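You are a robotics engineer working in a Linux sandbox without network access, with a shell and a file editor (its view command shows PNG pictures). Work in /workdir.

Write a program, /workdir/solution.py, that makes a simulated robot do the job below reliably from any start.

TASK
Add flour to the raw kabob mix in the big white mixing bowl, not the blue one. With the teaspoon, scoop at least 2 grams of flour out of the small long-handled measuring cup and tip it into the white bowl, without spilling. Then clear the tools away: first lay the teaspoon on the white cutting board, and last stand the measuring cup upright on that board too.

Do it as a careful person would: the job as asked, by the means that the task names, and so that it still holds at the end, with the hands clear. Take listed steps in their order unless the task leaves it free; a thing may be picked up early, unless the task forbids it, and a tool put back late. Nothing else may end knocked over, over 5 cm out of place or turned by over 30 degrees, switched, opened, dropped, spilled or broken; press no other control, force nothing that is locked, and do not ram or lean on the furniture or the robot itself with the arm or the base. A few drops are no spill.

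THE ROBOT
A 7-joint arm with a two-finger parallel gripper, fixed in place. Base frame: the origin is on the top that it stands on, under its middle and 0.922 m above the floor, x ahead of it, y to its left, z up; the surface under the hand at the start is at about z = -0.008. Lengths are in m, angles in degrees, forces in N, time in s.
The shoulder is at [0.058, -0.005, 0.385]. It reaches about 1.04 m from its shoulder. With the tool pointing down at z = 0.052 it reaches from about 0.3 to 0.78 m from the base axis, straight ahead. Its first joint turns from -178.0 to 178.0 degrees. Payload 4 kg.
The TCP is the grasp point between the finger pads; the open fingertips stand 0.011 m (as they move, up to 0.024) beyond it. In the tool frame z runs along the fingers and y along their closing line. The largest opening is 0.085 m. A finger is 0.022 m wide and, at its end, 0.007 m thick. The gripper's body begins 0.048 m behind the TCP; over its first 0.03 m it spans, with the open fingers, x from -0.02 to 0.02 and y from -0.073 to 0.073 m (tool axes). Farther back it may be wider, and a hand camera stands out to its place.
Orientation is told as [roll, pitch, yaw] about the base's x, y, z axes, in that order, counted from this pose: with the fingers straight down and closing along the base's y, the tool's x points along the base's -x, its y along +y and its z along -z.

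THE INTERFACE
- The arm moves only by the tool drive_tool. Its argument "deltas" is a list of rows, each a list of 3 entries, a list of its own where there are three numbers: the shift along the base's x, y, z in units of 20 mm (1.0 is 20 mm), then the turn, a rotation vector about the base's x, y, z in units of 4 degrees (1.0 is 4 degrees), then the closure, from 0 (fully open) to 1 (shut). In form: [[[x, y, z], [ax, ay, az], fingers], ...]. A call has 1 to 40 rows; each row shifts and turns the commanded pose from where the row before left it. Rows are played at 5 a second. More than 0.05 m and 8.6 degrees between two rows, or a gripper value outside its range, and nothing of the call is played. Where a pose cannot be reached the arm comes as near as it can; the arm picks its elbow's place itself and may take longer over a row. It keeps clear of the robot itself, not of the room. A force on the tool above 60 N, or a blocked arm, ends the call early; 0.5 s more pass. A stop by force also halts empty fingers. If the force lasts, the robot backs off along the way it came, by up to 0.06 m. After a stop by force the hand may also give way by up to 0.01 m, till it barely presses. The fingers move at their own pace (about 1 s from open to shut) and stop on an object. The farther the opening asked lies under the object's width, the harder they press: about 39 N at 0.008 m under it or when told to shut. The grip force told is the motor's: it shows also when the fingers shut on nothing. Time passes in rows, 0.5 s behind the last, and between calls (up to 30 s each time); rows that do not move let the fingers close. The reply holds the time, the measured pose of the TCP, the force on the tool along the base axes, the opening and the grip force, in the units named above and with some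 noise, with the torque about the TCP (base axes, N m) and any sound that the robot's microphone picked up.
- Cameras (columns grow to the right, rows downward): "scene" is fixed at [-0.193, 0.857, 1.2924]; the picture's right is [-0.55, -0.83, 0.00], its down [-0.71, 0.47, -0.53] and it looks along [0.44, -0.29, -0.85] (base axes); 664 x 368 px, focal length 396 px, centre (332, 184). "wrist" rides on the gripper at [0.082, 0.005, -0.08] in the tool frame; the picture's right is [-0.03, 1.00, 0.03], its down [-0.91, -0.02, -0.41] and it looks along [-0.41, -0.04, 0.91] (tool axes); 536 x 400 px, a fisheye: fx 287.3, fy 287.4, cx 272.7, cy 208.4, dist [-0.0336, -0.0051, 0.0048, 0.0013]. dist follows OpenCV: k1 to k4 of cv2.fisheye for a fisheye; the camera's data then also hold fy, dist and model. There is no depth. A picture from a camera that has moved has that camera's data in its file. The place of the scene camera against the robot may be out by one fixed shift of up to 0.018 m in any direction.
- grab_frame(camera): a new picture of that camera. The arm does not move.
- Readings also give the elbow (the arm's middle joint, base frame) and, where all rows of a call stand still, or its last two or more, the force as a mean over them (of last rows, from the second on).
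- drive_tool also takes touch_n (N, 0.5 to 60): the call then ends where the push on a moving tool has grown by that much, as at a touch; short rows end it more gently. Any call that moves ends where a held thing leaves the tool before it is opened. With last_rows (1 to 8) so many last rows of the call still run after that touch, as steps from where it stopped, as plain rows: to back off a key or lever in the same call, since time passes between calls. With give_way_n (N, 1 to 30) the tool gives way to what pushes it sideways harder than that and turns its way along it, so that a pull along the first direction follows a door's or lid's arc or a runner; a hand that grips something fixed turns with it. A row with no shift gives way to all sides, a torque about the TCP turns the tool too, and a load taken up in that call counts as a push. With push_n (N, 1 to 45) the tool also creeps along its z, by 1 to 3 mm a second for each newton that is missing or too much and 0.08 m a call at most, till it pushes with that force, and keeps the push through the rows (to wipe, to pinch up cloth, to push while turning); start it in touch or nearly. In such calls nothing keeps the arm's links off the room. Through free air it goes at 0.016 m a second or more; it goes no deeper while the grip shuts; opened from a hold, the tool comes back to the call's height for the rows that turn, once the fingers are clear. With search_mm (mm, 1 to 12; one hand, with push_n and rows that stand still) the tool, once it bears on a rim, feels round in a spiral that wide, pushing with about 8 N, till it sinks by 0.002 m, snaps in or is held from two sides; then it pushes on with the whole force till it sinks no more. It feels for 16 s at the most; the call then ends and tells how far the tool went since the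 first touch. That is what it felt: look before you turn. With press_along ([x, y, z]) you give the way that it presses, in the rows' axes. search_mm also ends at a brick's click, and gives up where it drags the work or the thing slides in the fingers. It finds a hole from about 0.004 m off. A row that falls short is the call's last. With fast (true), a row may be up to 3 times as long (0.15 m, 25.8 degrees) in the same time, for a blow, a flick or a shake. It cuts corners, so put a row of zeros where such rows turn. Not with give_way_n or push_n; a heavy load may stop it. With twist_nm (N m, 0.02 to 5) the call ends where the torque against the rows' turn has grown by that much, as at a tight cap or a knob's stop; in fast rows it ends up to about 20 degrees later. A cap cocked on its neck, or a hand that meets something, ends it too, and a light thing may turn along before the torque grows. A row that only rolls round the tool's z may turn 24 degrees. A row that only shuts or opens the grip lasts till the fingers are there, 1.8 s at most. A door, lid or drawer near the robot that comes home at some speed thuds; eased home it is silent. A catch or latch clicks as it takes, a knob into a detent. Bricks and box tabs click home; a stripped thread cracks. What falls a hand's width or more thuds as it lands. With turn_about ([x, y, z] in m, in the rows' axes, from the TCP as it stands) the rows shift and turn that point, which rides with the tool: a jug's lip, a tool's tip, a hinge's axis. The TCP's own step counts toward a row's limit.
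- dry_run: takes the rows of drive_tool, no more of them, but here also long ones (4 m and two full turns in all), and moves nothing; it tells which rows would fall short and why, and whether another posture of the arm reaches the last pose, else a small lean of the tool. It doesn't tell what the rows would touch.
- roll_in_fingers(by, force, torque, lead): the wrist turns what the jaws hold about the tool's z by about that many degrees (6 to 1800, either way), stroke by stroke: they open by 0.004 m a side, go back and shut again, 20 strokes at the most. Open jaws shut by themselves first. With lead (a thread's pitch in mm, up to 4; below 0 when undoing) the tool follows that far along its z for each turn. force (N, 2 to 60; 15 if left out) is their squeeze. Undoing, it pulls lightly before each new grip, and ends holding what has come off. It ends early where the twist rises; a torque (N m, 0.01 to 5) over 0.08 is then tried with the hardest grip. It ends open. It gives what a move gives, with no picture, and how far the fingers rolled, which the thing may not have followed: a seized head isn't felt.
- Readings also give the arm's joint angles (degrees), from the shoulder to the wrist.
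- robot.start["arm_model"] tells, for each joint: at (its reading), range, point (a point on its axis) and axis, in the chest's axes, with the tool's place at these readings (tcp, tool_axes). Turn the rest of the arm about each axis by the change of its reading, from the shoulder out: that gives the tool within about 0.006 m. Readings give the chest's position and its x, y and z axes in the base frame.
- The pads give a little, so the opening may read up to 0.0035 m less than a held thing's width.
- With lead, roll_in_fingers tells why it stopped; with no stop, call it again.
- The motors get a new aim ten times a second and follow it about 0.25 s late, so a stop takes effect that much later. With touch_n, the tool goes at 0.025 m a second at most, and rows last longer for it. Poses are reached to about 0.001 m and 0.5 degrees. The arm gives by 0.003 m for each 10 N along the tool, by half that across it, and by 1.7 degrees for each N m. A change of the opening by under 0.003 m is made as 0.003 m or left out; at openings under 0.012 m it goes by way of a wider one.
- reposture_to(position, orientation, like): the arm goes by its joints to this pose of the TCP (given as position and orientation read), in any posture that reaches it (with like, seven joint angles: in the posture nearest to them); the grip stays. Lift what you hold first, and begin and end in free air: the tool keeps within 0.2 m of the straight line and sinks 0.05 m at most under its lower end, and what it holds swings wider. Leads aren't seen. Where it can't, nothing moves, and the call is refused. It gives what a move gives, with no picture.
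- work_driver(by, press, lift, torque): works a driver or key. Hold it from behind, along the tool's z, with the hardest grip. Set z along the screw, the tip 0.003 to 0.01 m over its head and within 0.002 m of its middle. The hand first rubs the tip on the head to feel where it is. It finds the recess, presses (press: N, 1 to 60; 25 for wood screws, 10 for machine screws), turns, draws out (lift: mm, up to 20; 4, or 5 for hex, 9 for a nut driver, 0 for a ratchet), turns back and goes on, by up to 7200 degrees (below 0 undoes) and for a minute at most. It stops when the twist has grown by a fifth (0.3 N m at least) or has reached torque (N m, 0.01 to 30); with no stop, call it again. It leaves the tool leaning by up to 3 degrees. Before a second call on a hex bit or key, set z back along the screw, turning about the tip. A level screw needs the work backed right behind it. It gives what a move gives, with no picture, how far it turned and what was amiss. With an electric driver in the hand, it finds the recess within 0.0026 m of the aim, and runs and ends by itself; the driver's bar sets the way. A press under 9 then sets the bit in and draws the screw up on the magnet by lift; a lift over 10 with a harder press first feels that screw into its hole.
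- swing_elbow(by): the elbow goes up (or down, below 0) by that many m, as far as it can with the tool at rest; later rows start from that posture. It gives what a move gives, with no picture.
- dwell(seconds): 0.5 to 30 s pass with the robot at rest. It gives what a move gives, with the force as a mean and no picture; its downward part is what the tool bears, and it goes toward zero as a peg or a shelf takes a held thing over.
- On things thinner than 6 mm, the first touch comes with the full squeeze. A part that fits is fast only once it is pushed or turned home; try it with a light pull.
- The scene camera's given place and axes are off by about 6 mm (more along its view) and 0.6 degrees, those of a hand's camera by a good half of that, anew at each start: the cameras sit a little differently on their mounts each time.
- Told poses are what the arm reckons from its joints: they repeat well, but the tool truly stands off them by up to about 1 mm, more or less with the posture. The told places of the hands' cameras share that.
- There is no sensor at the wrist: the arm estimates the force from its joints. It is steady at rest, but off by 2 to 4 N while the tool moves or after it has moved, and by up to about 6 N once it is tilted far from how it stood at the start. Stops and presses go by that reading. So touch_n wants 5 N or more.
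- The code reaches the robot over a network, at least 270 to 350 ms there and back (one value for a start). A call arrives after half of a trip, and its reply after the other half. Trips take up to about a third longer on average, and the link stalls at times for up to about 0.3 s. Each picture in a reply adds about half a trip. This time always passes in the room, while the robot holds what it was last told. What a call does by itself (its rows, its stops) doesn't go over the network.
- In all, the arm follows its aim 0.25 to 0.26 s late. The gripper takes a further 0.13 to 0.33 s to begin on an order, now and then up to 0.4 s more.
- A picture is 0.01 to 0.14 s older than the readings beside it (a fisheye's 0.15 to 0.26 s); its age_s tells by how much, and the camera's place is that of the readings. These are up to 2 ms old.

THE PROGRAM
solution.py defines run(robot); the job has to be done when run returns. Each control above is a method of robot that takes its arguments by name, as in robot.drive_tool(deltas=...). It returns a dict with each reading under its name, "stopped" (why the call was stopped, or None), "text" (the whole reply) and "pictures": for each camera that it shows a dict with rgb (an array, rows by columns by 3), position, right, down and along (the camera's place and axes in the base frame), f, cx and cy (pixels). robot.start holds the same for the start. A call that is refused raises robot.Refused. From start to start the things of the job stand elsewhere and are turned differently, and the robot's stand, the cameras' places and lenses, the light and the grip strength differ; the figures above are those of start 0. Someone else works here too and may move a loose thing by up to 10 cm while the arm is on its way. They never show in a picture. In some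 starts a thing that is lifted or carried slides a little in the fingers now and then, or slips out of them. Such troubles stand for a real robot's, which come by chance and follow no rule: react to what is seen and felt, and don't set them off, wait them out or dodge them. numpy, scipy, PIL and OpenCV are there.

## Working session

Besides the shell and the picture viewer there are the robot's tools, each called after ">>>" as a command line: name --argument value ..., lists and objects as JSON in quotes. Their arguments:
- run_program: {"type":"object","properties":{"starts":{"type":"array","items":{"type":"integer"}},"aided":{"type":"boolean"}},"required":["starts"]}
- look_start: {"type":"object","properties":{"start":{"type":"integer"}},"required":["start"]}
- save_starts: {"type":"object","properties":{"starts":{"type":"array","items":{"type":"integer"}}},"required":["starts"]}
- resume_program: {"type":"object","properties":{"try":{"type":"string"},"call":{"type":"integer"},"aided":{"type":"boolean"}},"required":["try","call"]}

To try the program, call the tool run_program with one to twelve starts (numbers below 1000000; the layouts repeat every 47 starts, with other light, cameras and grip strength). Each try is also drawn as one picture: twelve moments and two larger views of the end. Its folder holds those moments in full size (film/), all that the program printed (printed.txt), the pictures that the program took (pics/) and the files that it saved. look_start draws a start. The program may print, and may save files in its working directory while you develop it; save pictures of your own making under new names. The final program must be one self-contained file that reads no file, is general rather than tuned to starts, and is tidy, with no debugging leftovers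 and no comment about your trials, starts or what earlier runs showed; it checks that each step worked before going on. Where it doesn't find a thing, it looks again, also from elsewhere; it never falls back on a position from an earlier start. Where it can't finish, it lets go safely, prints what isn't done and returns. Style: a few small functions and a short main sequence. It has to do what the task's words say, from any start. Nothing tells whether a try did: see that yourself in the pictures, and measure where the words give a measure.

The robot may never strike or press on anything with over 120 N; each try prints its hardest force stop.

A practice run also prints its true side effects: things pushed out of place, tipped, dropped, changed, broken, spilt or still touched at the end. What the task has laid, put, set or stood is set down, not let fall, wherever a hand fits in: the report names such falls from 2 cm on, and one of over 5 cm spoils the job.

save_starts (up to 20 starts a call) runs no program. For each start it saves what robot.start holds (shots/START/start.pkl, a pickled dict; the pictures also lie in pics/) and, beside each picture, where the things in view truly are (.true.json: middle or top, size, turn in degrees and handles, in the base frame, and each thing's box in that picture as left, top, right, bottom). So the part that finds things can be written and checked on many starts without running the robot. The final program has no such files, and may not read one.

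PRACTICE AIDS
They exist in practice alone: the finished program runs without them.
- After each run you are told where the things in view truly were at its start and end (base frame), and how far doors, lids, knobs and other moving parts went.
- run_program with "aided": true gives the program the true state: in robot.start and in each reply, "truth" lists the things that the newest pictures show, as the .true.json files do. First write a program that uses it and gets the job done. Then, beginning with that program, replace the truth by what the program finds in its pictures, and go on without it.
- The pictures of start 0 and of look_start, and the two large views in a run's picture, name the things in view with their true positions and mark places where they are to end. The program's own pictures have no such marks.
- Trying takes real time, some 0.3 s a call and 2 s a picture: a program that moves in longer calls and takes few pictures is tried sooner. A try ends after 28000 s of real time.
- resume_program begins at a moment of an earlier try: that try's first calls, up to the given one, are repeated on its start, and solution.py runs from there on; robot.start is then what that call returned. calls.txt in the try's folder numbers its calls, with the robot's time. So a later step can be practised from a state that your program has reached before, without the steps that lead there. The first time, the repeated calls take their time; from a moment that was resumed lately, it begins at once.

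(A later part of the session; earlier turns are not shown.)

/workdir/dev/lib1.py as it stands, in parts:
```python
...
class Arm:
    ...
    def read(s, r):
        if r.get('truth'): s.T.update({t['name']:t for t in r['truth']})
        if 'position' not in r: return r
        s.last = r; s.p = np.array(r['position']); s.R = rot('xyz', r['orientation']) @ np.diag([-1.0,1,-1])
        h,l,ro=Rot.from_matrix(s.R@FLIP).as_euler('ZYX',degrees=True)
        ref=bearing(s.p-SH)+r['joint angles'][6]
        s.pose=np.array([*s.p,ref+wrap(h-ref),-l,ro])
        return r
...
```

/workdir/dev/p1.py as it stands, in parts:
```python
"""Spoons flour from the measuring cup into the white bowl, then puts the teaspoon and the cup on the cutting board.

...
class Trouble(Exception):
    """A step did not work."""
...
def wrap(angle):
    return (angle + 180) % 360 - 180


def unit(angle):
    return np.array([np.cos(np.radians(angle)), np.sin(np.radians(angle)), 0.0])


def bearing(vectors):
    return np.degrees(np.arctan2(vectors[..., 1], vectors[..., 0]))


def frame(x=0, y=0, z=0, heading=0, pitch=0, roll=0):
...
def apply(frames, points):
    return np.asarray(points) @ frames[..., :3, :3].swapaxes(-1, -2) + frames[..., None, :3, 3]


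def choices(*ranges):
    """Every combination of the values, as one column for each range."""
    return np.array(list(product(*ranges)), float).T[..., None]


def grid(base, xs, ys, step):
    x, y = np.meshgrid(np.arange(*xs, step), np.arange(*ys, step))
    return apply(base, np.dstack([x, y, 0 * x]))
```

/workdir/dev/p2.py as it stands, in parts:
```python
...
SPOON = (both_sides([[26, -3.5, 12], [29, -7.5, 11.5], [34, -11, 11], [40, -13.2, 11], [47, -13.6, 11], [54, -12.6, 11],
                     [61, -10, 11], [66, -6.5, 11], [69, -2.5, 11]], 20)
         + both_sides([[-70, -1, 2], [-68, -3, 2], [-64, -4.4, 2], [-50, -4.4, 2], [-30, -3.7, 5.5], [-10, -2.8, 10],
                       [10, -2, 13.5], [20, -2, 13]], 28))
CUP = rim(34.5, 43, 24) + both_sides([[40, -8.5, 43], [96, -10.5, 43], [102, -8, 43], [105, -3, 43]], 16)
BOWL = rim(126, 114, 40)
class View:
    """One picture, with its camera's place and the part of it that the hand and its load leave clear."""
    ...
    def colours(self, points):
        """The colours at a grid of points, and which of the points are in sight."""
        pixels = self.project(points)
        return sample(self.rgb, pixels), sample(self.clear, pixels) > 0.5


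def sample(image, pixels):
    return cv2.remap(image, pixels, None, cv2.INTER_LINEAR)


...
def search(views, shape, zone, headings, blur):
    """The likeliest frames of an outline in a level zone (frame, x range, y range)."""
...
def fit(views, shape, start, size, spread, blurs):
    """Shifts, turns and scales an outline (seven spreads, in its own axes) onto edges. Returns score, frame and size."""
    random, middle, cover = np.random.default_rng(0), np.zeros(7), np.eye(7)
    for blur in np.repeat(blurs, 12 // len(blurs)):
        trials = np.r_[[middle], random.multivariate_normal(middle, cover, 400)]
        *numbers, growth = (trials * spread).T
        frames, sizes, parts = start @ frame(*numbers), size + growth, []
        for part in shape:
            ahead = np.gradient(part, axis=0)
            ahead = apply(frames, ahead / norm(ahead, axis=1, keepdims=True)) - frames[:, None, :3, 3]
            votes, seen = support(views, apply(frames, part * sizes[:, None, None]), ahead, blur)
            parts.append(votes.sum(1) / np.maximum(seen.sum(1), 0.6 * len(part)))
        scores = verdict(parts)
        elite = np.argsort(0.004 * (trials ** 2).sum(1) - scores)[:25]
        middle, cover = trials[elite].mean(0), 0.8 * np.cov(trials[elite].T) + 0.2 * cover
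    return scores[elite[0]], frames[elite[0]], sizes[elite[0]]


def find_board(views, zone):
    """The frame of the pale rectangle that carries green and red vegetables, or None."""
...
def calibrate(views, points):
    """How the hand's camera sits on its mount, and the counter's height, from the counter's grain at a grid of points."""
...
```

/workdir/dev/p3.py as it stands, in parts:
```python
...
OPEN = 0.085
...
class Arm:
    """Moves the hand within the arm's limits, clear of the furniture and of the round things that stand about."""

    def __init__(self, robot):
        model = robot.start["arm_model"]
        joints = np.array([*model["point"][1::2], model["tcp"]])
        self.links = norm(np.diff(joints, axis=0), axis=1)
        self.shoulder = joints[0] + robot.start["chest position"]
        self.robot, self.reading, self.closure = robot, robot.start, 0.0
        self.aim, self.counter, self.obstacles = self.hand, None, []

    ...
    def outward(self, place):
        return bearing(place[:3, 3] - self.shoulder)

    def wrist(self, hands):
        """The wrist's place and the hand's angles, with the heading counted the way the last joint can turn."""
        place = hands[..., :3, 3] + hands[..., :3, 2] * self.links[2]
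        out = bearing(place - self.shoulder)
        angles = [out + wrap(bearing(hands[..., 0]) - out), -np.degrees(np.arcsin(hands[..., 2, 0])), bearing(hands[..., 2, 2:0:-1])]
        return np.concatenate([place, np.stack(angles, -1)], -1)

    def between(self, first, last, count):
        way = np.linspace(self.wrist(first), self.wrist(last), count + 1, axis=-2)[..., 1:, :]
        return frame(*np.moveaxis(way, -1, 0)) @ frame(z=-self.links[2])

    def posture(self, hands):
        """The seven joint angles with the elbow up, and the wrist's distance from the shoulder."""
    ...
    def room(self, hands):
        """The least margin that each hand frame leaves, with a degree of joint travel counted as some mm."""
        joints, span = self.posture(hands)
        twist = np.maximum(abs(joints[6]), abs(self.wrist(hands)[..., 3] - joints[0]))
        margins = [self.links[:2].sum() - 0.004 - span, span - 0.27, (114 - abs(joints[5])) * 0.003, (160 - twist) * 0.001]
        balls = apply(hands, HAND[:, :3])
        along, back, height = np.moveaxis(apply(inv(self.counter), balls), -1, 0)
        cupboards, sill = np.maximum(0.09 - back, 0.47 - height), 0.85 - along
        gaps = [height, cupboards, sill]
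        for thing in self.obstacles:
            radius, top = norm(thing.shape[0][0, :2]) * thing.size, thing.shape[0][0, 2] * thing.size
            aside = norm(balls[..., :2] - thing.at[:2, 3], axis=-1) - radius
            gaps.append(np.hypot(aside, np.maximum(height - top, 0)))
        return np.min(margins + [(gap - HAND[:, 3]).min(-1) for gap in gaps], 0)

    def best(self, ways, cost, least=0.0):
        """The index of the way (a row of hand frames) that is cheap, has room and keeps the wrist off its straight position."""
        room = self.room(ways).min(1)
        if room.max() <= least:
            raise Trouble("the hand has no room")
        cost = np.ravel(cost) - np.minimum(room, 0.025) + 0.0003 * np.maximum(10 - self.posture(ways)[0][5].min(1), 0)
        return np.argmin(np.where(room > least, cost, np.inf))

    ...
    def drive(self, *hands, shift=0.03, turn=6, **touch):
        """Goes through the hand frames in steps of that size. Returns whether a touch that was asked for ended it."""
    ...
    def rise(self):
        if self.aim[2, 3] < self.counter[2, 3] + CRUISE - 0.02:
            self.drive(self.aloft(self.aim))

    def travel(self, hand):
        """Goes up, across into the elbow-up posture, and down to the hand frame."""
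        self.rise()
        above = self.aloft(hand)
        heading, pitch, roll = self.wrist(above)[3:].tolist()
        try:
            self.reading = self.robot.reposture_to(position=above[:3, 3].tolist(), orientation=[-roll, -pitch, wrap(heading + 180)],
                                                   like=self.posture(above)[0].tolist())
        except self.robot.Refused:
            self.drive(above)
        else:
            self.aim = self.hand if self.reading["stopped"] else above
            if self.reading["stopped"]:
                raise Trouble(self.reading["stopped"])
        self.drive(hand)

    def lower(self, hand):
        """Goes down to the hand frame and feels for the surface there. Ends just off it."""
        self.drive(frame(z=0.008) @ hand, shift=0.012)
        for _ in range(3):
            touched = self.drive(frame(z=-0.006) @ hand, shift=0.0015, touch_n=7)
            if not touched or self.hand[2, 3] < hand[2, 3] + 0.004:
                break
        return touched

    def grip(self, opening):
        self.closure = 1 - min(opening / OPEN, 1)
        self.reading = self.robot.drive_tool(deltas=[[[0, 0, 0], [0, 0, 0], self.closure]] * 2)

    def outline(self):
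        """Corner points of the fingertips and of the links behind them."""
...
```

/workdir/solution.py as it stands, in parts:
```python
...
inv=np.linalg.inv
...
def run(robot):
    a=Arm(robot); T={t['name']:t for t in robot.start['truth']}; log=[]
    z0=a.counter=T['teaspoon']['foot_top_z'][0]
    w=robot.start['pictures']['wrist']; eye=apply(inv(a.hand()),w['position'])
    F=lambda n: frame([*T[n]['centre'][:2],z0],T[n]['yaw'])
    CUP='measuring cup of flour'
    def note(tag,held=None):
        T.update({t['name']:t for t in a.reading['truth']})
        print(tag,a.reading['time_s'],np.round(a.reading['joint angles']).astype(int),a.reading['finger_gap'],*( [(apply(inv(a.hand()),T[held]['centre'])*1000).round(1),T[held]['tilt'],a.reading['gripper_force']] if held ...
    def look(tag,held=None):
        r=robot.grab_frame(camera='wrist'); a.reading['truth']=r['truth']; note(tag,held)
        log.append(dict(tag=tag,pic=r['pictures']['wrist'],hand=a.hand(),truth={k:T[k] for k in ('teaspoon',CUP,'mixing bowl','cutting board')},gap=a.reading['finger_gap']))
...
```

```bash
cd /workdir/dev && python3 - <<'E'
s=open('p3.py').read()
old=s[s.index("        gaps = [height, cupboards, sill]"):s.index("        return np.min(margins")]
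new='''        gaps = [height, cupboards, sill]
        for point in (point for thing in self.obstacles if thing.at is not None for point in thing.points()[::2]):
            gaps.append(norm(np.maximum(balls - point, [-9, -9, 0]), axis=-1))
'''
s=s.replace(old,new)
old=s[s.index("    def lower"):s.index("    def grip")]
new='''    def lower(self, hand):
        """Goes down till it feels the surface. Returns how far over the hand frame that was."""
        for _ in range(3):
            if not self.drive(frame(z=-0.012) @ hand, shift=0.002, touch_n=7):
                raise Trouble("no surface was felt")
            if self.hand[2, 3] < hand[2, 3] + 0.004:
                break
        return self.hand[2, 3] - hand[2, 3]

'''
s=s.replace(old,new)
s=s.replace('''                raise Trouble(self.reading["stopped"])
        self.drive(hand)''','''                raise Trouble(self.reading["stopped"])
        if not np.allclose(above, hand):
            self.drive(hand)''').replace("of the round things","of the things")
open('p3.py','w').write(s)
E
cat > p4.py <<'E'
# ---------------------------------------------------------------- the job

GRAMS = 3.0
BOARD_TOP = frame(z=0.011)
APPROACH = frame(z=np.array([0.045, 0]))
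SPOON_TIP = frame(0.07, 0, 0.011)
# Where the counter is looked at (board axes), from how far, and with what turn, lean and tilt of the camera.
SURVEY = [(0.08, -0.02, 0.42, 70, -10, 0), (0.36, -0.04, 0.33, 45, 0, 22), (0.42, -0.22, 0.33, 30, 15, -22),
          (0.70, -0.12, 0.40, 0, -10, -10), (0.52, -0.02, 0.33, -30, -25, 0), (0.45, -0.16, 0.33, -55, 0, 22)]
# The spoon's tip through the cup: mm ahead of the cup's axis, mm over its foot, and the spoon's pitch.
SCOOP = np.array([[-1, 62, 56], [-2, 25, 56], [1, 5, 56], [10, 5, 48], [21, 6, 39], [25, 15, 30], [26, 30, 17],
                  [26, 48, 2], [20, 66, -5]])


class Thing:
    """A thing's outline, the headings and the blur at which to look for it, and its frame and size once found."""

    def __init__(self, name, shape, headings, blur):
        self.name, self.shape, self.headings, self.blur = name, shape, headings, blur
        self.at, self.size = None, 1.0

    def points(self):
        return apply(self.at, np.concatenate(self.shape) * self.size)


def spoon_grips(lean, roll=0, heading=0):
    """Hand frames, in the spoon's axes, that pinch the handle with the fingertips' rear corners on the counter."""
    return frame(-0.009, 0, 0, heading, 0, roll) @ frame(-0.011, pitch=-lean) @ frame(0.011, 0, 0.0235)


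class Job:
    def __init__(self, robot):
        self.robot, self.arm = robot, Arm(robot)
        self.spoon = Thing("teaspoon", SPOON, range(0, 360, 3), 0.75)
        self.cup = Thing("measuring cup", CUP, range(0, 360, 3), 1.0)
        self.bowl = Thing("white bowl", BOWL, [0], 2.5)
        self.arm.obstacles = [self.cup, self.bowl]
        self.eye, = apply(inv(self.arm.hand), [robot.start["pictures"]["wrist"]["position"]])
        self.mount, self.held, self.hold, self.grams = np.eye(4), None, None, 0.0

    # Looking

    def snap(self, load_hidden=False):
        hidden = self.arm.outline()
        if self.held:
            self.held.at = self.arm.hand @ inv(self.hold)
            if load_hidden:
                hidden.append(np.concatenate([self.held.points() + 0.008 * unit(angle) for angle in range(0, 360, 90)]))
        return View(self.robot.grab_frame(camera="wrist")["pictures"]["wrist"], self.mount, hidden)

    def look_at(self, place, distance=0.32, turn=0, lean=0, tilt=0):
        """A view of the place, from as near to that side as the hand can get."""
        turns, leans, tilts = choices(range(-120, 121, 15), range(-30, 31, 5), (0, -15, 15))
        hands = (frame(*place[:3, 3], self.arm.outward(place), lean + leans, tilt + tilts)
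                 @ frame(0, 0, distance, turn + turns, -12) @ frame(*-self.eye))
        self.arm.travel(hands[self.arm.best(hands, abs(turns) * 0.0002 + np.hypot(leans, tilts) * 0.001), 0])
        return self.snap(load_hidden=True)

    def scan(self):
        return [self.look_at(self.arm.counter @ frame(x, y), *how) for x, y, *how in SURVEY]

    def survey(self):
        """Finds the board, learns the counter's height and the camera's mount, and finds the things beside the board."""
        for swing in (0, 20, -40):
            if swing:
                self.arm.drive(frame(heading=swing) @ self.arm.aim)
            scene = View(self.robot.grab_frame(camera="scene")["pictures"]["scene"])
            board = find_board([scene, self.snap()] if swing else [scene], (frame(), (-1.2, 1.2), (-1.2, 1.2)))
            if board is not None:
                break
        else:
            raise Trouble("the cutting board is not to be seen")
        self.arm.counter = board
        views = self.scan()
        self.mount, height = calibrate(views, grid(board, (0.24, 0.7), (-0.4, 0.15), 0.001))
        for view in views:
            view.camera = view.told @ self.mount
        closer = find_board(views[:1], (board @ frame(z=height) @ BOARD_TOP, (-0.4, 0.4), (-0.4, 0.4)))
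        self.arm.counter = board @ frame(z=height) if closer is None else closer @ inv(BOARD_TOP)
        for thing in (self.bowl, self.cup, self.spoon):
            if not self.spot(thing, views):
                self.locate(thing)

    def spot(self, thing, views):
        """Searches the views for the thing on the counter. Returns whether it is there."""
        zone = self.arm.counter, (0.15, 1.0 if thing is self.bowl else 0.75), (-0.5, 0.25)
        guesses = [at for at in search(views, thing.shape, zone, thing.headings, thing.blur) if (inv(zone[0]) @ at)[0, 3] > 0.22]
        spread = np.array([0.002, 0.002, 0, 2 * (thing is not self.bowl), 0, 0, 0.012]) * max(thing.blur, 1)
        found = [fit(views, thing.shape, at, 1.0, spread, [thing.blur]) for at in guesses]
        score, at, size = max(found, key=lambda result: result[0], default=(0, None, None))
        if score > 0.2:
            thing.at, thing.size = at, size
        return score > 0.2

    def check(self, thing, view=None):
        """Whether the thing is seen about where it is thought to be. If so, its frame is made more exact."""
        spread = np.array([0.003, 0.003, 0, 2 * (thing is not self.bowl), 0, 0, 0]) * max(thing.blur, 1)
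        shape = thing.shape[:2] if thing is self.cup else thing.shape
        score, at, _ = fit([view or self.snap(load_hidden=True)], shape, thing.at, thing.size, spread, [2.5, max(thing.blur, 1)])
        if score > 0.2:
            thing.at = frame(*at[:3, 3], bearing(thing.at[:, 0])) if thing is self.cup else at
        return score > 0.2

    def insist(self, thing):
        if not self.check(thing):
            raise Trouble(f"the {thing.name} is not where it was")

    def locate(self, thing):
        """Looks for the thing where it last was, then from three sides round there, then all over the counter."""
        if thing.at is not None:
            view = self.look_at(thing.at, 0.4 if thing is self.bowl else 0.32)
            if self.check(thing, view):
                return
            if self.spot(thing, [view] + [self.look_at(thing.at, 0.35, 50 * side, 0, 18 * side) for side in (1, -1)]):
                return
        if not self.spot(thing, self.scan()):
            raise Trouble(f"the {thing.name} is not to be seen")

    def check_hold(self):
        """Sees how the spoon sits in the fingers now. Returns the view."""
        self.check_gap()
        view = self.snap()
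        score, at, _ = fit([view], SPOON, self.spoon.at, self.spoon.size, [0.005, 0.001, 0.0007, 1, 1.5, 2, 0], [2.5, 1.0])
        if score > 0.12:
            self.spoon.at, self.hold = at, inv(at) @ self.arm.hand
        return view

    def free_board(self):
        """Functions that tell how far points on the board are from anything but bare board, and from what lies on it."""
        top, step, corner = self.arm.counter @ BOARD_TOP, 0.002, np.array([-0.3, -0.3])
        points = grid(top, (-0.3, 0.3), (-0.3, 0.3), step)
        beyond = (abs(apply(inv(top), points)[..., :2]) - [0.206, 0.165]).max(-1)
        bare, seen = beyond < 0.02, False
        for x, tilt in ((0.04, 12), (-0.03, -5)):
            rgb, sees = self.look_at(top @ frame(x, -0.11), 0.33, 0, 0, tilt).colours(points)
            tint = np.log(cv2.blur(rgb, (3, 3)) + 15)
            inside = tint[sees & (beyond < 0)]
            tint -= np.median(inside[inside[:, 2] >= np.median(inside[:, 2])], axis=0)
            bare &= ~sees | ((np.ptp(tint, axis=-1) < 0.22) & (tint.mean(-1) > -0.7))
            seen |= sees
        patches, _ = ndimage.label(ndimage.binary_opening(bare & seen, iterations=4))
        if not patches.any():
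            raise Trouble("no bare board is to be seen")
        bare = patches == np.bincount(patches[patches > 0]).argmax()
        y = apply(inv(top), points)[..., 1]
        clutter = ~bare & (y > np.percentile(y[bare], 1) + 0.025)
        maps = [np.float32(ndimage.distance_transform_edt(free) - ndimage.distance_transform_edt(~free)) * step for free in (bare, ~clutter)]
        return [lambda at, image=image: sample(image, np.float32((apply(inv(top), at)[..., :2] - corner) / step)) for image in maps]

    # Taking and putting down

    def check_gap(self):
        if self.arm.gap < 0.002:
            raise Trouble("the fingers are empty")

    def reach_for(self, thing, grips, cost):
        """Brings the open hand over the best of the grips, and returns the hand frame for it."""
        grip = grips[self.arm.best(APPROACH @ thing.at @ grips, cost), 0]
        self.arm.travel(APPROACH[0] @ thing.at @ grip)
        self.insist(thing)
        return thing.at @ grip

    def lift(self, thing):
        """Shuts the fingers on the thing, if it is still between them, and lifts it."""
        self.insist(thing)
        self.arm.grip(0)
        self.check_gap()
        self.held, self.hold = thing, inv(thing.at) @ self.arm.hand
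        self.hold = self.hold @ frame(y=inv(self.hold)[1, 3])
        self.arm.obstacles = [other for other in (self.cup, self.bowl) if other is not thing]
        self.arm.drive(frame(z=0.05) @ self.arm.aim, shift=0.008)
        self.check_gap()

    def let_go(self):
        """Opens the fingers just enough, and draws them up."""
        self.arm.grip(self.arm.gap + 0.014)
        self.held, self.arm.obstacles = None, [self.cup, self.bowl]
        self.arm.drive(frame(z=0.05) @ self.arm.aim, shift=0.012)
        self.arm.grip(OPEN)

    def put_down(self, place):
        self.arm.travel(frame(z=0.07) @ place @ self.hold)
        self.check_gap()
        self.arm.drive(frame(z=0.03) @ place @ self.hold, shift=0.015)
        self.arm.lower(place @ self.hold)
        self.held.at = place
        self.let_go()

    def pinch_spoon(self, grips, cost):
        hand = self.reach_for(self.spoon, grips, cost)
        self.arm.grip(0.024)
        hand = frame(z=0.0003) @ hand
        self.arm.drive(frame(z=0.02) @ hand, shift=0.012)
        self.arm.lower(hand)
        self.arm.drive(frame(z=0.0007) @ self.arm.aim)
        self.lift(self.spoon)
        self.check_hold()

    def turn_spoon(self):
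        """Lays the held spoon on a clear part of the counter, so that it can be taken from behind."""
        x, y, heading = choices(np.arange(0.3, 0.6, 0.03), np.arange(-0.09, 0.1, 0.03), range(0, 360, 15))
        places = self.arm.counter @ frame(x, y, 0, heading)
        ends = apply(places[:, 0], [[along, 0, 0] for along in np.linspace(-0.07, 0.07, 5)])
        others = np.r_[self.cup.points(), self.bowl.points()]
        local = apply(inv(self.arm.counter), ends)
        clear = np.min([norm((ends[:, :, None] - others)[..., :2], axis=-1).min(-1) - 0.02, local[..., 0] - 0.24, local[..., 1] + 0.16], (0, 2))
        ways = np.concatenate([APPROACH @ places @ self.hold, APPROACH @ places @ spoon_grips(32)], 1)
        cost = 0.03 * norm(places[:, 0, :3, 3] - self.spoon.at[:3, 3], axis=1) - 2 * np.minimum(clear, 0.03)
        self.put_down(places[self.arm.best(ways, cost), 0])

    def take_spoon(self, to_scoop):
        """Takes the spoon from behind with a leaning hand, or else, and then only to move it, in any way."""
        self.locate(self.spoon)
        lean, roll = choices((28, 32, 36, 40), (0, -4, 4))
        if self.arm.room(APPROACH @ self.spoon.at @ spoon_grips(lean, roll)).min(1).max() > 0.002:
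            return self.pinch_spoon(spoon_grips(lean, roll), abs(lean - 32) * 0.001 + abs(roll) * 0.003)
        lean, roll, heading = choices((5, 15, 25, 35), (0, -6, 6, -12, 12), (0, 180))
        self.pinch_spoon(spoon_grips(lean, roll, heading), lean * 0.001 + abs(roll) * 0.003)
        if to_scoop:
            self.turn_spoon()

    def spoon_is_well_held(self):
        off = self.hold @ inv(spoon_grips(32))
        return self.held is self.spoon and abs(off[0, 3]) < 0.012 and abs(off[:3, :3] - np.eye(3)).max() < 0.25

    # Spooning

    def scoop(self):
        """Draws the spoon through the flour and lifts it out level."""
        arm, hold = self.arm, self.hold
        turn, roll, swing = choices(range(-140, 141, 10), (0, 8, 16, 24), (0, 25))
        x, z, pitch = (np.interp(np.linspace(0, 8, 33), range(9), column) for column in SCOOP.T)
        steep, side = np.clip(pitch / 35, 0, 1), np.sign(turn)
        tips = (frame(heading=arm.outward(self.cup.at) + turn - side * swing * (1 - steep))
                @ frame(x * self.cup.size / 1000, 0, z / 1000, 0, pitch)
                @ frame(z=-0.003, roll=-side * roll * steep) @ frame(z=0.003))
        hands = lambda tips: frame(*self.cup.at[:3, 3]) @ tips @ inv(self.tip()) @ self.hold
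        tips = tips[arm.best(hands(tips[:, ::4]), roll * 0.0015 + swing * 0.0002)]
        arm.travel(hands(tips[0]))
        self.check_hold()
        self.insist(self.cup)
        if arm.drive(*hands(tips[:5]), shift=0.005, touch_n=8):
            raise Trouble("the spoon met something")
        arm.drive(*hands(tips[5:]), shift=0.005, turn=2.5)

    def tip(self):
        return frame(0.07 * self.spoon.size, 0, 0.011)

    def way_to_pour(self):
        """Hand frames that carry the level spoon over the bowl, and those that then tip it."""
        arm, out = self.arm, self.arm.outward(self.bowl.at)
        turn, roll, swing, short = choices(range(-140, 141, 20), (0, 30, -30, 60, -60), (0, 40, -40, 80, -80), (0, 0.03))
        share = np.linspace(0, 1, 9)
        height = np.interp(share, [0, 0.25, 0.6, 1], [0.165, 0.15, 0.105, 0.095])
        pour = (frame(*self.bowl.at[:3, 3], out) @ frame(-short, 0, height, turn + swing * share, share * (83 - roll ** 2 / 225) - 5, roll * share)
                @ inv(self.tip()) @ self.hold)
        raised = frame(z=pour[0, 0, 2, 3] - arm.aim[2, 3]) @ arm.aim
        carry = arm.between(raised, pour[:, 0], 6)
        cost = abs(roll) * 0.0002 + abs(swing) * 0.0001 + short * 0.3 + abs(arm.wrist(pour[:, :1]) - arm.wrist(raised))[..., 3] * 0.0001
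        pour = pour[arm.best(np.concatenate([carry, pour], 1), cost)]
        return [raised, pour[0]], pour

    def pour(self):
        """Carries the flour to the bowl and tips it in. Returns the grams that left the spoon there."""
        for _ in range(4):
            carry, pour = self.way_to_pour()
            self.arm.drive(*carry, shift=0.014, turn=4)
            self.check_gap()
            full = self.snap()
            if self.check(self.bowl, full):
                break
            if not self.spot(self.bowl, [full]):
                self.locate(self.bowl)
        else:
            raise Trouble("the bowl does not stay in its place")
        before = self.heap_colours(full)
        self.arm.drive(*pour[1:], shift=0.012, turn=5)
        self.arm.drive(*pour[-2::-1])
        return weigh(before, self.heap_colours(self.check_hold()))

    def heap_colours(self, view):
        return view.colours(grid(self.spoon.at @ frame(z=0.016), (0.02, 0.08), (-0.018, 0.018), 0.0005))[0]

    # The steps

    def add_flour(self):
        for _ in range(12):
            if not self.held:
                self.take_spoon(to_scoop=True)
            elif not self.spoon_is_well_held():
                self.turn_spoon()
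            else:
                self.locate(self.cup)
                self.scoop()
                self.grams += self.pour()
            if self.grams >= GRAMS:
                return
        raise Trouble("the spoon brings up too little")

    def cup_spots(self, to_edge, to_clutter, hold):
        """Places for the cup on the board, and the clearance that each leaves round its foot, handle and the fingers."""
        x, y, heading = choices(np.arange(-0.14, 0.14, 0.01), np.arange(-0.14, -0.06, 0.005), range(0, 360, 15))
        places = self.arm.counter @ BOARD_TOP @ frame(x, y, 0, heading)
        handle = apply(places[:, 0], [[0.06, 0, 0], [0.095, 0, 0]])
        fingers = apply(places[:, 0] @ hold, [[0, 0.042, -0.01], [0, -0.042, -0.01]])
        clear = np.c_[to_edge(places[..., :3, 3]) - 0.03, to_clutter(fingers) - 0.008, to_clutter(handle) - 0.005, to_edge(handle[:, :1]) + 0.015]
        return places, clear.min(1)

    def lay_spoon(self):
        if not self.held:
            self.take_spoon(to_scoop=False)
        to_edge, to_clutter = self.free_board()
        places, clear = self.cup_spots(to_edge, to_clutter, frame(z=0.035))
        nearness = self.arm.posture(places[:, 0] @ frame(z=0.035))[1]
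        kept = places[np.argmax(np.minimum(clear, 0.012) - 0.05 * nearness), 0, :3, 3]
        x, y, heading = choices(np.arange(-0.16, 0.14, 0.01), np.arange(-0.14, -0.02, 0.01), range(0, 360, 10))
        places = self.arm.counter @ BOARD_TOP @ frame(x, y, 0, heading)
        points = apply(places[:, 0], np.r_[np.concatenate(SPOON)[::4], [[-0.015, 0.022, 0], [-0.015, -0.022, 0]]])
        clear = np.minimum(to_edge(points), norm(points - kept, axis=-1) - 0.05).min(1)
        places, clear = places[clear > 0], clear[clear > 0]
        self.check_hold()
        self.put_down(places[self.arm.best(APPROACH @ places @ self.hold, -3 * np.minimum(clear, 0.025)), 0])
        self.insist(self.spoon)

    def stand_cup(self):
        if not self.held:
            self.locate(self.cup)
            heading, lean = choices([base + off for base in (0, 180) for off in range(-45, 46, 15)], range(-30, 31, 5))
            hand = self.reach_for(self.cup, frame(0, 0, 0.035, heading, lean), abs(lean) * 0.001 + abs(wrap(2 * heading)) * 0.00005)
            if self.arm.drive(frame(z=0.035) @ hand, hand, shift=0.005, touch_n=7):
                raise Trouble("the fingers met something")
            self.lift(self.cup)
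        places, clear = self.cup_spots(*self.free_board(), self.hold)
        places, clear = places[clear > -0.005], clear[clear > -0.005]
        self.put_down(places[self.arm.best(APPROACH @ places @ self.hold, -5 * np.minimum(clear, 0.02)), 0])
        self.insist(self.cup)
        self.arm.rise()

    def recover(self):
        if self.arm.counter is not None and (not self.held or self.arm.gap < 0.002):
            self.let_go()


def run(robot):
    job = Job(robot)
    steps = {"finding the things": job.survey, "adding the flour": job.add_flour,
             "laying the teaspoon on the board": job.lay_spoon, "standing the cup on the board": job.stand_cup}
    for number, step in enumerate(steps.values()):
        for attempt in range(5):
            try:
                if attempt:
                    job.recover()
                step()
                break
            except Trouble as trouble:
                print("Trouble:", trouble)
        else:
            print("Not done:", ", ".join(list(steps)[number:]))
            return
E
cat > harness.py <<'E'


# ---- development harness
import builtins, pickle, time, traceback, sys
np.set_printoptions(precision=3, suppress=True, linewidth=200)
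_f = open('dbg.txt', 'w'); _log = []; _T = {}; _J = []; _last = []
_N = {'teaspoon': 'teaspoon', 'measuring cup': 'measuring cup of flour', 'white bowl': 'mixing bowl'}
def print(*a): builtins.print(*a, file=_f, flush=True)
def _true(thing):
    t = _T.get(_N[thing.name])
    if t is None: return None, 1
    s = t['size'][0] / (.252 if 'bowl' in thing.name else .14)
    return frame(*t['centre'][:2], t['foot_top_z'][0], t['yaw']) @ frame(-.0345 * s * ('cup' in thing.name)), s
def _err(thing):
    F, s = _true(thing)
    if thing.at is None: return None
    if F is None: return (inv(_J[0].arm.counter) @ thing.at)[:2, 3], round(float(thing.size), 3)
    e = inv(F) @ thing.at
    return (e[:3, 3] * 1000).round(1).tolist(), round(float(bearing(e[:, 0])), 1), round(float(thing.size - s), 3)
def _wrap(owner, name, after):
    f = getattr(owner, name) if owner else globals()[name]
    def g(*a, **k):
        r = f(*a, **k); q = after(r, *a, **k)
        return r if q is None else q
    setattr(owner, name, g) if owner else globals().__setitem__(name, g)
def _stack(): return [s.name for s in traceback.extract_stack() if hasattr(Job, s.name) and s.name != 'snap']
def _snap(v, j, **k):
    _J[:] = [j]; st = _stack()
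    _log.append(dict(tag='/'.join(st[-3:]), stack=st, pic=v.picture, hand=j.arm.hand, gap=j.arm.gap, truth=dict(_T), mount=j.mount, counter=j.arm.counter, clear=np.packbits(v.clear > 0),
                     held=j.held and j.held.name, hold=j.hold, est={t.name: (t.at, t.size) for t in (j.spoon, j.cup, j.bowl)}))
    print('#%d' % (len(_log) - 1), _log[-1]['tag'], j.arm.reading['time_s'], np.round(j.arm.reading['joint angles']).astype(int), j.arm.gap)
def _seen(what):
    def after(r, j, thing, *a, **k):
        print('   ', what, thing.name, bool(r), np.round(sorted(_last)[::-1][:3], 2), _err(thing)); _last.clear()
        F, s = _true(thing)
        if OVERRIDE and F is not None and (not r or norm((inv(F) @ thing.at)[:2, 3]) > 0.008):
            far = thing.at is None or norm((inv(F) @ thing.at)[:2, 3]) > 0.012
            if what == 'check' and far:
                if r: print('    !!! FALSE YES')
                return False
            print('    !!! OVERRIDE'); thing.at, thing.size = F, s
            return True
    return after
def _hold(r, j):
    t = _T.get('teaspoon'); off = j.hold @ inv(spoon_grips(32))
    print('    hold', np.round(_last, 2), (off[:3, 3] * 1000).round(1), Rotation.from_matrix(off[:3, :3]).as_euler('ZYX', degrees=True).round(1),
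          t and ((apply(inv(j.spoon.at), [t['centre']])[0] - [0, 0, .007]) * 1000).round(1), t and round(t['tilt'] - np.degrees(np.arccos(j.spoon.at[2, 2])), 1)); _last.clear()
_wrap(Job, 'snap', _snap); _wrap(Job, 'spot', _seen('spot')); _wrap(Job, 'check', _seen('check')); _wrap(Job, 'check_hold', _hold)
_wrap(None, 'fit', lambda r, *a, **k: _last.append(float(r[0])))
_wrap(None, 'calibrate', lambda r, *a: print('    calib', (r[0][:3, 3] * 1000).round(1), round(r[1], 4), _T and _T['cutting board']['foot_top_z'][0]))
_wrap(None, 'weigh', lambda r, *a: print('    weigh', round(float(r), 2)))
_wrap(Arm, 'lower', lambda r, *a: print('    lower', round(r * 1000, 1)))
_wrap(Arm, 'best', lambda r, a, ways, *b, **k: None if _stack()[-1] == 'look_at' else print('    best', _stack()[-1], 'room', int(a.room(ways[r]).min() * 1000), a.posture(ways[r])[0][4:, [0, -1]].T.round().tolist()))
_wrap(Job, 'survey', lambda r, j: print('    board', _T and ((apply(inv(j.arm.counter), [_T['cutting board']['centre']])[0] * 1000).round(), round(float(bearing(j.arm.counter[:, 0])) - _T['cutting board']['yaw'], 1))))
class _Robot:
    def __init__(s, r): s.r = r; s.start = r.start; s.Refused = r.Refused; s.note(r.start)
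    def note(s, r): _T.update({t['name']: t for t in r.get('truth') or [] if t['name'] in (*_N.values(), 'cutting board')})
    def __getattr__(s, n):
        def g(**k):
            try: r = getattr(s.r, n)(**k)
            except s.Refused as e: print('    REFUSED', n, e); raise
            s.note(r)
            if r.get('stopped') and 'as was asked' not in r['stopped']: print('    STOPPED', n, r['stopped'], r.get('joint angles'))
            for l in r['text'].split('\n'):
                if 'reach' in l or 'sound' in l or 'hear' in l: print('    TEXT', n, l[:200], r.get('joint angles'))
            return r
        return g
_run = run
def run(robot):
    try: _run(_Robot(robot))
    except Exception: print(traceback.format_exc()); builtins.print('EXCEPTION')
    finally:
        pickle.dump(_log, open('log.pkl', 'wb')); print('END', _J and _J[0].arm.reading['time_s'], _J and _J[0].grams)
E
cat >> p2.py <<'E'
def weigh(full, empty):
    """Grams of flour in the pale heap that one picture of the spoon's bowl (0.5 mm a pixel) shows and the other does not."""
    red, green, blue = np.moveaxis(full + 5, -1, 0)
    pale = (green > 0.65 * red) & (blue > 0.45 * red)
    white = np.percentile(green * pale, 93)
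    changed = cv2.GaussianBlur(abs(full - empty).mean(-1), (0, 0), 4) > 0.12 * white
    area = ndimage.binary_opening(pale & changed & (green > 0.7 * white), iterations=4).sum() / 4
    return 2.0 * (area / 640) ** 1.5


E
cat > mk.sh <<'E'
#!/bin/bash
# mk.sh final | dev | override [extra.py]
cd /workdir/dev
cat p1.py p2.py p3.py p4.py > ../solution.py
if [ "$1" != final ]; then cat harness.py >> ../solution.py; echo "OVERRIDE = $([ $1 = override ] && echo True || echo False)" >> ../solution.py; [ -n "$2" ] && cat $2 >> ../solution.py; fi
python3 -c "exec(open('/workdir/solution.py').read())" && wc -l ../solution.py
E
chmod +x mk.sh; sed -i 's/0.6 \* len(part)/0.4 * len(part)/' p2.py; ./mk.sh override
```

```text
826 ../solution.py
```

>>> run_program --starts '[3,7]' --aided true

```text
start 3: the program ran to its end; ended at 386 s after 141 calls; force stops 0; side effects: none; picture: runs/010_start3/film.png
truly, at the start (base frame, m): teaspoon middle [0.49, 0.355, -0.002], turned 105.0 degrees; measuring cup of flour middle [0.526, 0.179, 0.013], turned -138.0 degrees; mixing bowl middle [0.828, 0.237, 0.047], turned -144.0 degrees; cutting board middle [0.373, 0.733, -0.003], turned -51.0 degrees; bamboo skewer middle [0.435, 0.553, 0.004], turned 39.0 degrees; bamboo skewer middle [0.433, 0.56, 0.004], turned 39.0 degrees; bamboo skewer middle [0.431, 0.567, 0.004], turned 40.0 degrees; piece of green pepper middle [0.369, 0.679, 0.011], turned -54.0 degrees; piece of green pepper middle [0.403, 0.639, 0.013], turned -113.0 degrees; bamboo skewer middle [0.444, 0.551, 0.004], turned 38.0 degrees; bamboo skewer middle [0.446, 0.544, 0.004], turned 37.0 degrees; short zucchini piece middle [0.334, 0.728, 0.015], turned -179.0 degrees
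truly, at the end (base frame, m): teaspoon middle [0.21, 0.753, 0.009], turned 107.0 degrees; measuring cup of flour middle [0.257, 0.644, 0.024], turned -141.0 degrees; mixing bowl middle [0.828, 0.237, 0.047], turned -144.0 degrees; cutting board middle [0.373, 0.733, -0.003], turned -51.0 degrees; short zucchini piece middle [0.334, 0.728, 0.015], turned -179.0 degrees; piece of green pepper middle [0.369, 0.679, 0.011], turned -54.0 degrees; piece of green pepper middle [0.379, 0.716, 0.015], turned -87.0 degrees; piece of green pepper middle [0.376, 0.75, 0.021], turned -99.0 degrees; piece of green pepper middle [0.33, 0.772, 0.01], turned -58.0 degrees; piece of green pepper middle [0.403, 0.639, 0.013], turned -113.0 degrees; piece of green pepper middle [0.402, 0.72, 0.011], turned -27.0 degrees; piece of green pepper middle [0.394, 0.758, 0.016], turned -136.0 degrees; piece of green pepper middle [0.421, 0.693, 0.011], turned -76.0 degrees; piece of green pepper middle [0.377, 0.78, 0.013], turned -124.0 degrees; piece of green pepper middle [0.44, 0.652, 0.014], turned -116.0 degrees; tomato wedge middle [0.458, 0.637, 0.016], turned 109.0 degrees

start 7: the program ran to its end; ended at 422 s after 159 calls; force stops 0; side effects: none; picture: runs/010_start7/film.png
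truly, at the start (base frame, m): teaspoon middle [0.413, 0.511, 0.004], turned -130.0 degrees; measuring cup of flour middle [0.492, 0.417, 0.019], turned -112.0 degrees; mixing bowl middle [0.76, 0.351, 0.055], turned -137.0 degrees; cutting board middle [0.184, 0.772, 0.003], turned -39.0 degrees; potted orchid middle [0.799, 0.01, 0.516], turned -51.0 degrees; pastry brush middle [0.386, -0.033, 0.002], turned 94.0 degrees; raw kabob mix middle [0.76, 0.351, 0.023]
truly, at the end (base frame, m): teaspoon middle [0.03, 0.804, 0.016], turned 51.0 degrees; measuring cup of flour middle [0.096, 0.65, 0.031], turned -116.0 degrees; mixing bowl middle [0.76, 0.351, 0.055], turned -137.0 degrees; cutting board middle [0.184, 0.772, 0.003], turned -39.0 degrees; short zucchini piece middle [0.146, 0.759, 0.022], turned -167.0 degrees; piece of green pepper middle [0.19, 0.718, 0.017], turned -42.0 degrees; piece of green pepper middle [0.196, 0.755, 0.024], turned -70.0 degrees; piece of green pepper middle [0.184, 0.79, 0.031], turned -84.0 degrees; piece of green pepper middle [0.233, 0.685, 0.02], turned -101.0 degrees; piece of green pepper middle [0.13, 0.802, 0.017], turned -47.0 degrees; piece of green pepper middle [0.214, 0.766, 0.018], turned -15.0 degrees; piece of green pepper middle [0.197, 0.801, 0.025], turned -125.0 degrees; piece of green pepper middle [0.239, 0.742, 0.017], turned -66.0 degrees; piece of green pepper middle [0.177, 0.819, 0.02], turned -112.0 degrees; piece of green pepper middle [0.267, 0.707, 0.021], turned -103.0 degrees; tomato wedge middle [0.288, 0.695, 0.022], turned 121.0 degrees
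```

```bash
cd /workdir && cat runs/010_start7/dbg.txt
```

```text
#0 survey/scan/look_at 4.6 [ 62  41  -3  67 -14  61  88] 0.0852
#1 survey/scan/look_at 8.7 [ 25  56  -1  64 -32  70  85] 0.0852
#2 survey/scan/look_at 13.9 [61 38 -1 88 16 63 10] 0.0852
#3 survey/scan/look_at 17.5 [ 36  28   1 100  25  35 -32] 0.0852
#4 survey/scan/look_at 23.5 [  54   34    8  114   64    7 -102] 0.0852
#5 survey/scan/look_at 29.2 [ 30  33   0  96 -18  48 -32] 0.0852
    calib [ 2.7 -4.4  0.4] -0.003 -0.003
    spot white bowl True [0.36 0.07 0.06] ([0.9, 0.1, 0.0], 97.0, -0.014)
    spot measuring cup True [0.55 0.13 0.09] ([0.5, 1.3, 0.0], -0.8, -0.006)
    spot teaspoon True [0.3] ([0.9, 1.5, 0.0], 0.5, -0.0)
    board (array([-2.,  1.,  6.]), -1.0)
#6 take_spoon/locate/look_at 41.7 [55 37 -1 93  1 38  0] 0.0852
    check teaspoon True [0.33] ([0.7, 1.7, 0.0], 0.0, -0.0)
    best reach_for room 19 [[1.0, 43.0, -6.0], [1.0, 39.0, -6.0]]
#7 reach_for/insist/check 46.2 [55 61 -1 71  2 43 -6] 0.0852
    check teaspoon True [0.22] ([0.3, 1.0, 0.0], -0.2, -0.0)
    lower 0.2
#8 lift/insist/check 54.9 [55 66  0 71  2 39 -6] 0.024
    check teaspoon False [0.14] ([0.3, 1.0, 0.0], -0.2, -0.0)
    !!! OVERRIDE
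#9 take_spoon/pinch_spoon/check_hold 59.5 [55 61 -1 71  2 43 -7] 0.0072
    hold [0.09] [-15.4   0.1  -7.8] [179.5  27.   -0.1] [ 0.3  0.6 -0.2] -0.0
    best turn_spoon room 17 [[-4.0, 62.0, 132.0], [61.0, 34.0, -120.0]]
    lower -0.2
#10 take_spoon/locate/look_at 92.6 [56 39  1 88 -1 40  1] 0.0848
    check teaspoon True [0.31] ([-0.7, -0.0, 0.0], 1.5, 0.0)
    best reach_for room 17 [[57.0, 35.0, -114.0], [62.0, 33.0, -120.0]]
#11 reach_for/insist/check 100.8 [  76   61    8   85   48   30 -109] 0.0848
    check teaspoon False [0.04] ([-72.8, -25.6, 0.0], -0.5, 0.0)
Trouble: the teaspoon is not where it was
#12 take_spoon/locate/look_at 112.8 [56 39 -1 88  1 40  0] 0.0848
    check teaspoon False [0.02] ([-73.8, -25.5, 0.0], -0.5, 0.0)
#13 take_spoon/locate/look_at 118.8 [ 30  54  -2  63 -28  70  85] 0.0848
#14 take_spoon/locate/look_at 128.8 [ 82  54   2  63  28  70 -84] 0.0848
    spot teaspoon True [0.35 0.19 0.12] ([2.9, -1.5, 0.0], -0.6, -0.022)
    best reach_for room 17 [[48.0, 38.0, -98.0], [51.0, 36.0, -102.0]]
#15 reach_for/insist/check 136.3 [ 69  66   7  70  39  35 -93] 0.0848
    check teaspoon True [0.3] ([-1.3, -0.6, 0.0], 1.2, -0.022)
    lower -0.1
#16 lift/insist/check 145.3 [ 70  70   9  71  41  30 -96] 0.0236
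    check teaspoon True [0.25] ([-1.3, -0.5, 0.0], 0.7, -0.022)
#17 take_spoon/pinch_spoon/check_hold 150.2 [ 70  65   7  72  40  33 -92] 0.0072
    hold [0.23] [-2.7  0.1  0.7] [ 1.   1.  -0.6] [-3.   0.3 -0.4] -0.1
#18 add_flour/locate/look_at 157.8 [45 38 -1 90  1 40  0] 0.0072
    check measuring cup False [0.09] ([0.5, 1.3, 0.0], -0.8, -0.006)
    !!! OVERRIDE
    best scoop room 29 [[-27.0, 66.0, -68.0], [34.0, 79.0, -123.0]]
#19 add_flour/scoop/check_hold 164.3 [ 37  61   0  60 -28  66 -67] 0.0072
    hold [0.22] [-0.8  0.6  0.4] [ 0.   3.  -0.5] [ 0.1  0.3 -0.8] 2.8
#20 scoop/insist/check 164.3 [ 37  61   0  60 -28  66 -67] 0.0072
    check measuring cup True [0.52] ([-0.2, 1.5, 0.0], -0.0, 0.0)
    best way_to_pour room 34 [[36.0, 72.0, -113.0], [-76.0, 41.0, -34.0]]
#21 add_flour/pour 183.4 [ 46  51  16  86  18  16 -48] 0.0072
    check white bowl True [0.4] ([2.8, -0.3, 0.0], 97.0, -0.014)
#22 add_flour/pour/check_hold 201.3 [ 46  51  17  86  18  15 -48] 0.0072
    hold [0.18] [-5.9  1.7  0.3] [-1.   3.9  0.5] [-5.   1.8  0.5] 1.9
    weigh 1.09
#23 add_flour/locate/look_at 206.5 [45 38 -1 90  1 39 -1] 0.0072
    check measuring cup False [0.18] ([-3.4, -7.0, 0.0], 1.0, 0.0)
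    !!! OVERRIDE
    best scoop room 30 [[-30.0, 68.0, -69.0], [32.0, 77.0, -124.0]]
#24 add_flour/scoop/check_hold 212.9 [ 35  62   0  58 -30  68 -68] 0.0072
    hold [0.23] [-5.8  0.8  0.6] [0.5 4.1 0.7] [-4.6  0.7  1.9] -1.7
#25 scoop/insist/check 212.9 [ 35  62   0  58 -30  68 -68] 0.0072
    check measuring cup True [0.56] ([0.2, 1.1, 0.0], 0.0, 0.0)
    best way_to_pour room 25 [[34.0, 74.0, -115.0], [-90.0, 22.0, -58.0]]
#26 add_flour/pour 231.8 [ 56  57  27  73   8  34 -63] 0.0072
    check white bowl True [0.36] ([2.3, -1.6, 0.0], 97.0, -0.014)
#27 add_flour/pour/check_hold 250.9 [ 56  57  27  72   8  34 -63] 0.0072
    hold [0.23] [-3.8  1.   0.9] [1.2 3.5 1.3] [-3.   1.3  1.8] 2.8
    weigh 0.66
#28 add_flour/locate/look_at 256.8 [44 38 -1 90  1 40 -1] 0.0072
    check measuring cup False [0.05] ([0.2, 1.1, 0.0], 0.0, 0.0)
    !!! OVERRIDE
    best scoop room 29 [[-31.0, 65.0, -66.0], [33.0, 73.0, -125.0]]
#29 add_flour/scoop/check_hold 263.1 [ 35  61   0  62 -30  64 -65] 0.0072
    hold [0.2] [-0.4  1.9  1.1] [0.5 3.4 2.3] [0.1 0.9 1.9] -2.1
#30 scoop/insist/check 263.1 [ 35  61   0  62 -30  64 -65] 0.0072
    check measuring cup True [0.6] ([-0.0, 1.4, 0.0], 0.0, 0.0)
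    best way_to_pour room 26 [[34.0, 76.0, -118.0], [-83.0, 39.0, -27.0]]
#31 add_flour/pour 281.8 [ 57  69  34  48   1  58 -80] 0.0072
    check white bowl True [0.36] ([0.9, -1.0, 0.0], 97.0, -0.014)
#32 add_flour/pour/check_hold 296.1 [ 57  68  34  48   0  58 -79] 0.0072
    hold [0.26] [-2.9  1.   1.2] [1.7 3.1 3.7] [-1.9  0.3  2.3] 4.3
    weigh 0.8
#33 add_flour/locate/look_at 303.0 [44 38 -1 91  1 39 -1] 0.0072
    check measuring cup False [0.17] ([-0.7, -2.7, 0.0], 1.0, 0.0)
    !!! OVERRIDE
    best scoop room 25 [[-35.0, 53.0, -71.0], [31.0, 83.0, -128.0]]
#34 add_flour/scoop/check_hold 309.8 [ 34  57  -2  70 -33  53 -71] 0.0072
    hold [0.13] [-0.4  1.3  1.3] [2.5 4.1 4. ] [ 0.5 -0.1  2. ] -1.1
#35 scoop/insist/check 309.8 [ 34  57  -2  70 -33  53 -71] 0.0072
    check measuring cup True [0.56] ([0.2, 0.8, 0.0], -0.0, 0.0)
    best way_to_pour room 31 [[32.0, 81.0, -120.0], [-74.0, 38.0, -58.0]]
#36 add_flour/pour 328.4 [ 57  66  33  52   2  52 -78] 0.0072
    check white bowl True [0.37] ([1.2, -1.3, 0.0], 97.0, -0.014)
#37 add_flour/pour/check_hold 344.0 [ 57  66  33  52   1  53 -78] 0.0072
    hold [0.23] [-1.   1.1  1.2] [2.  4.5 4.6] [-0.5  0.8  2.7] 3.5
    weigh 0.49
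#38 lay_spoon/free_board/look_at 351.8 [ 70  42  -3  80 -16  49  20] 0.0072
#39 lay_spoon/free_board/look_at 354.8 [92 45  0 72  8 52 -8] 0.0072
#40 lay_spoon/check_hold 354.8 [92 45  0 72  8 52 -8] 0.0072
    hold [0.24] [-4.6  1.   1. ] [1.6 5.1 4.2] [-3.2  0.2  2.1] -2.4
    best lay_spoon room 32 [[26.0, 43.0, -65.0], [27.0, 40.0, -67.0]]
    lower -0.6
#41 lay_spoon/insist/check 374.7 [101  72   4  48  21  42 -64] 0.0852
    check teaspoon True [0.3] ([-0.7, -0.4, 0.0], 0.4, -0.022)
#42 stand_cup/locate/look_at 381.2 [44 38 -1 90  1 40  0] 0.0852
    check measuring cup True [0.57] ([0.1, -1.0, 0.0], -0.0, 0.0)
    best reach_for room 11 [[-0.0, 55.0, 22.0], [-0.0, 51.0, 22.0]]
#43 reach_for/insist/check 386.2 [43 64 -2 62  1 54 22] 0.0852
    check measuring cup True [0.5] ([-0.2, 0.7, 0.0], -0.0, 0.0)
#44 lift/insist/check 389.7 [43 68 -2 61  2 51 22] 0.0852
    check measuring cup True [0.62] ([0.8, 0.8, 0.0], -0.0, 0.0)
#45 stand_cup/free_board/look_at 399.9 [ 70  42  -1  80 -17  50  20] 0.0716
#46 stand_cup/free_board/look_at 402.8 [92 45 -1 72  8 52 -8] 0.0716
    best stand_cup room 40 [[-0.0, 67.0, -21.0], [-0.0, 64.0, -21.0]]
    lower 0.9
#47 stand_cup/insist/check 419.4 [ 86  70   0  44   0  66 -20] 0.0852
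    check measuring cup True [0.54] ([0.1, 1.3, -1.0], 1.0, 0.0)
END 421.5 3.044114099400729
```

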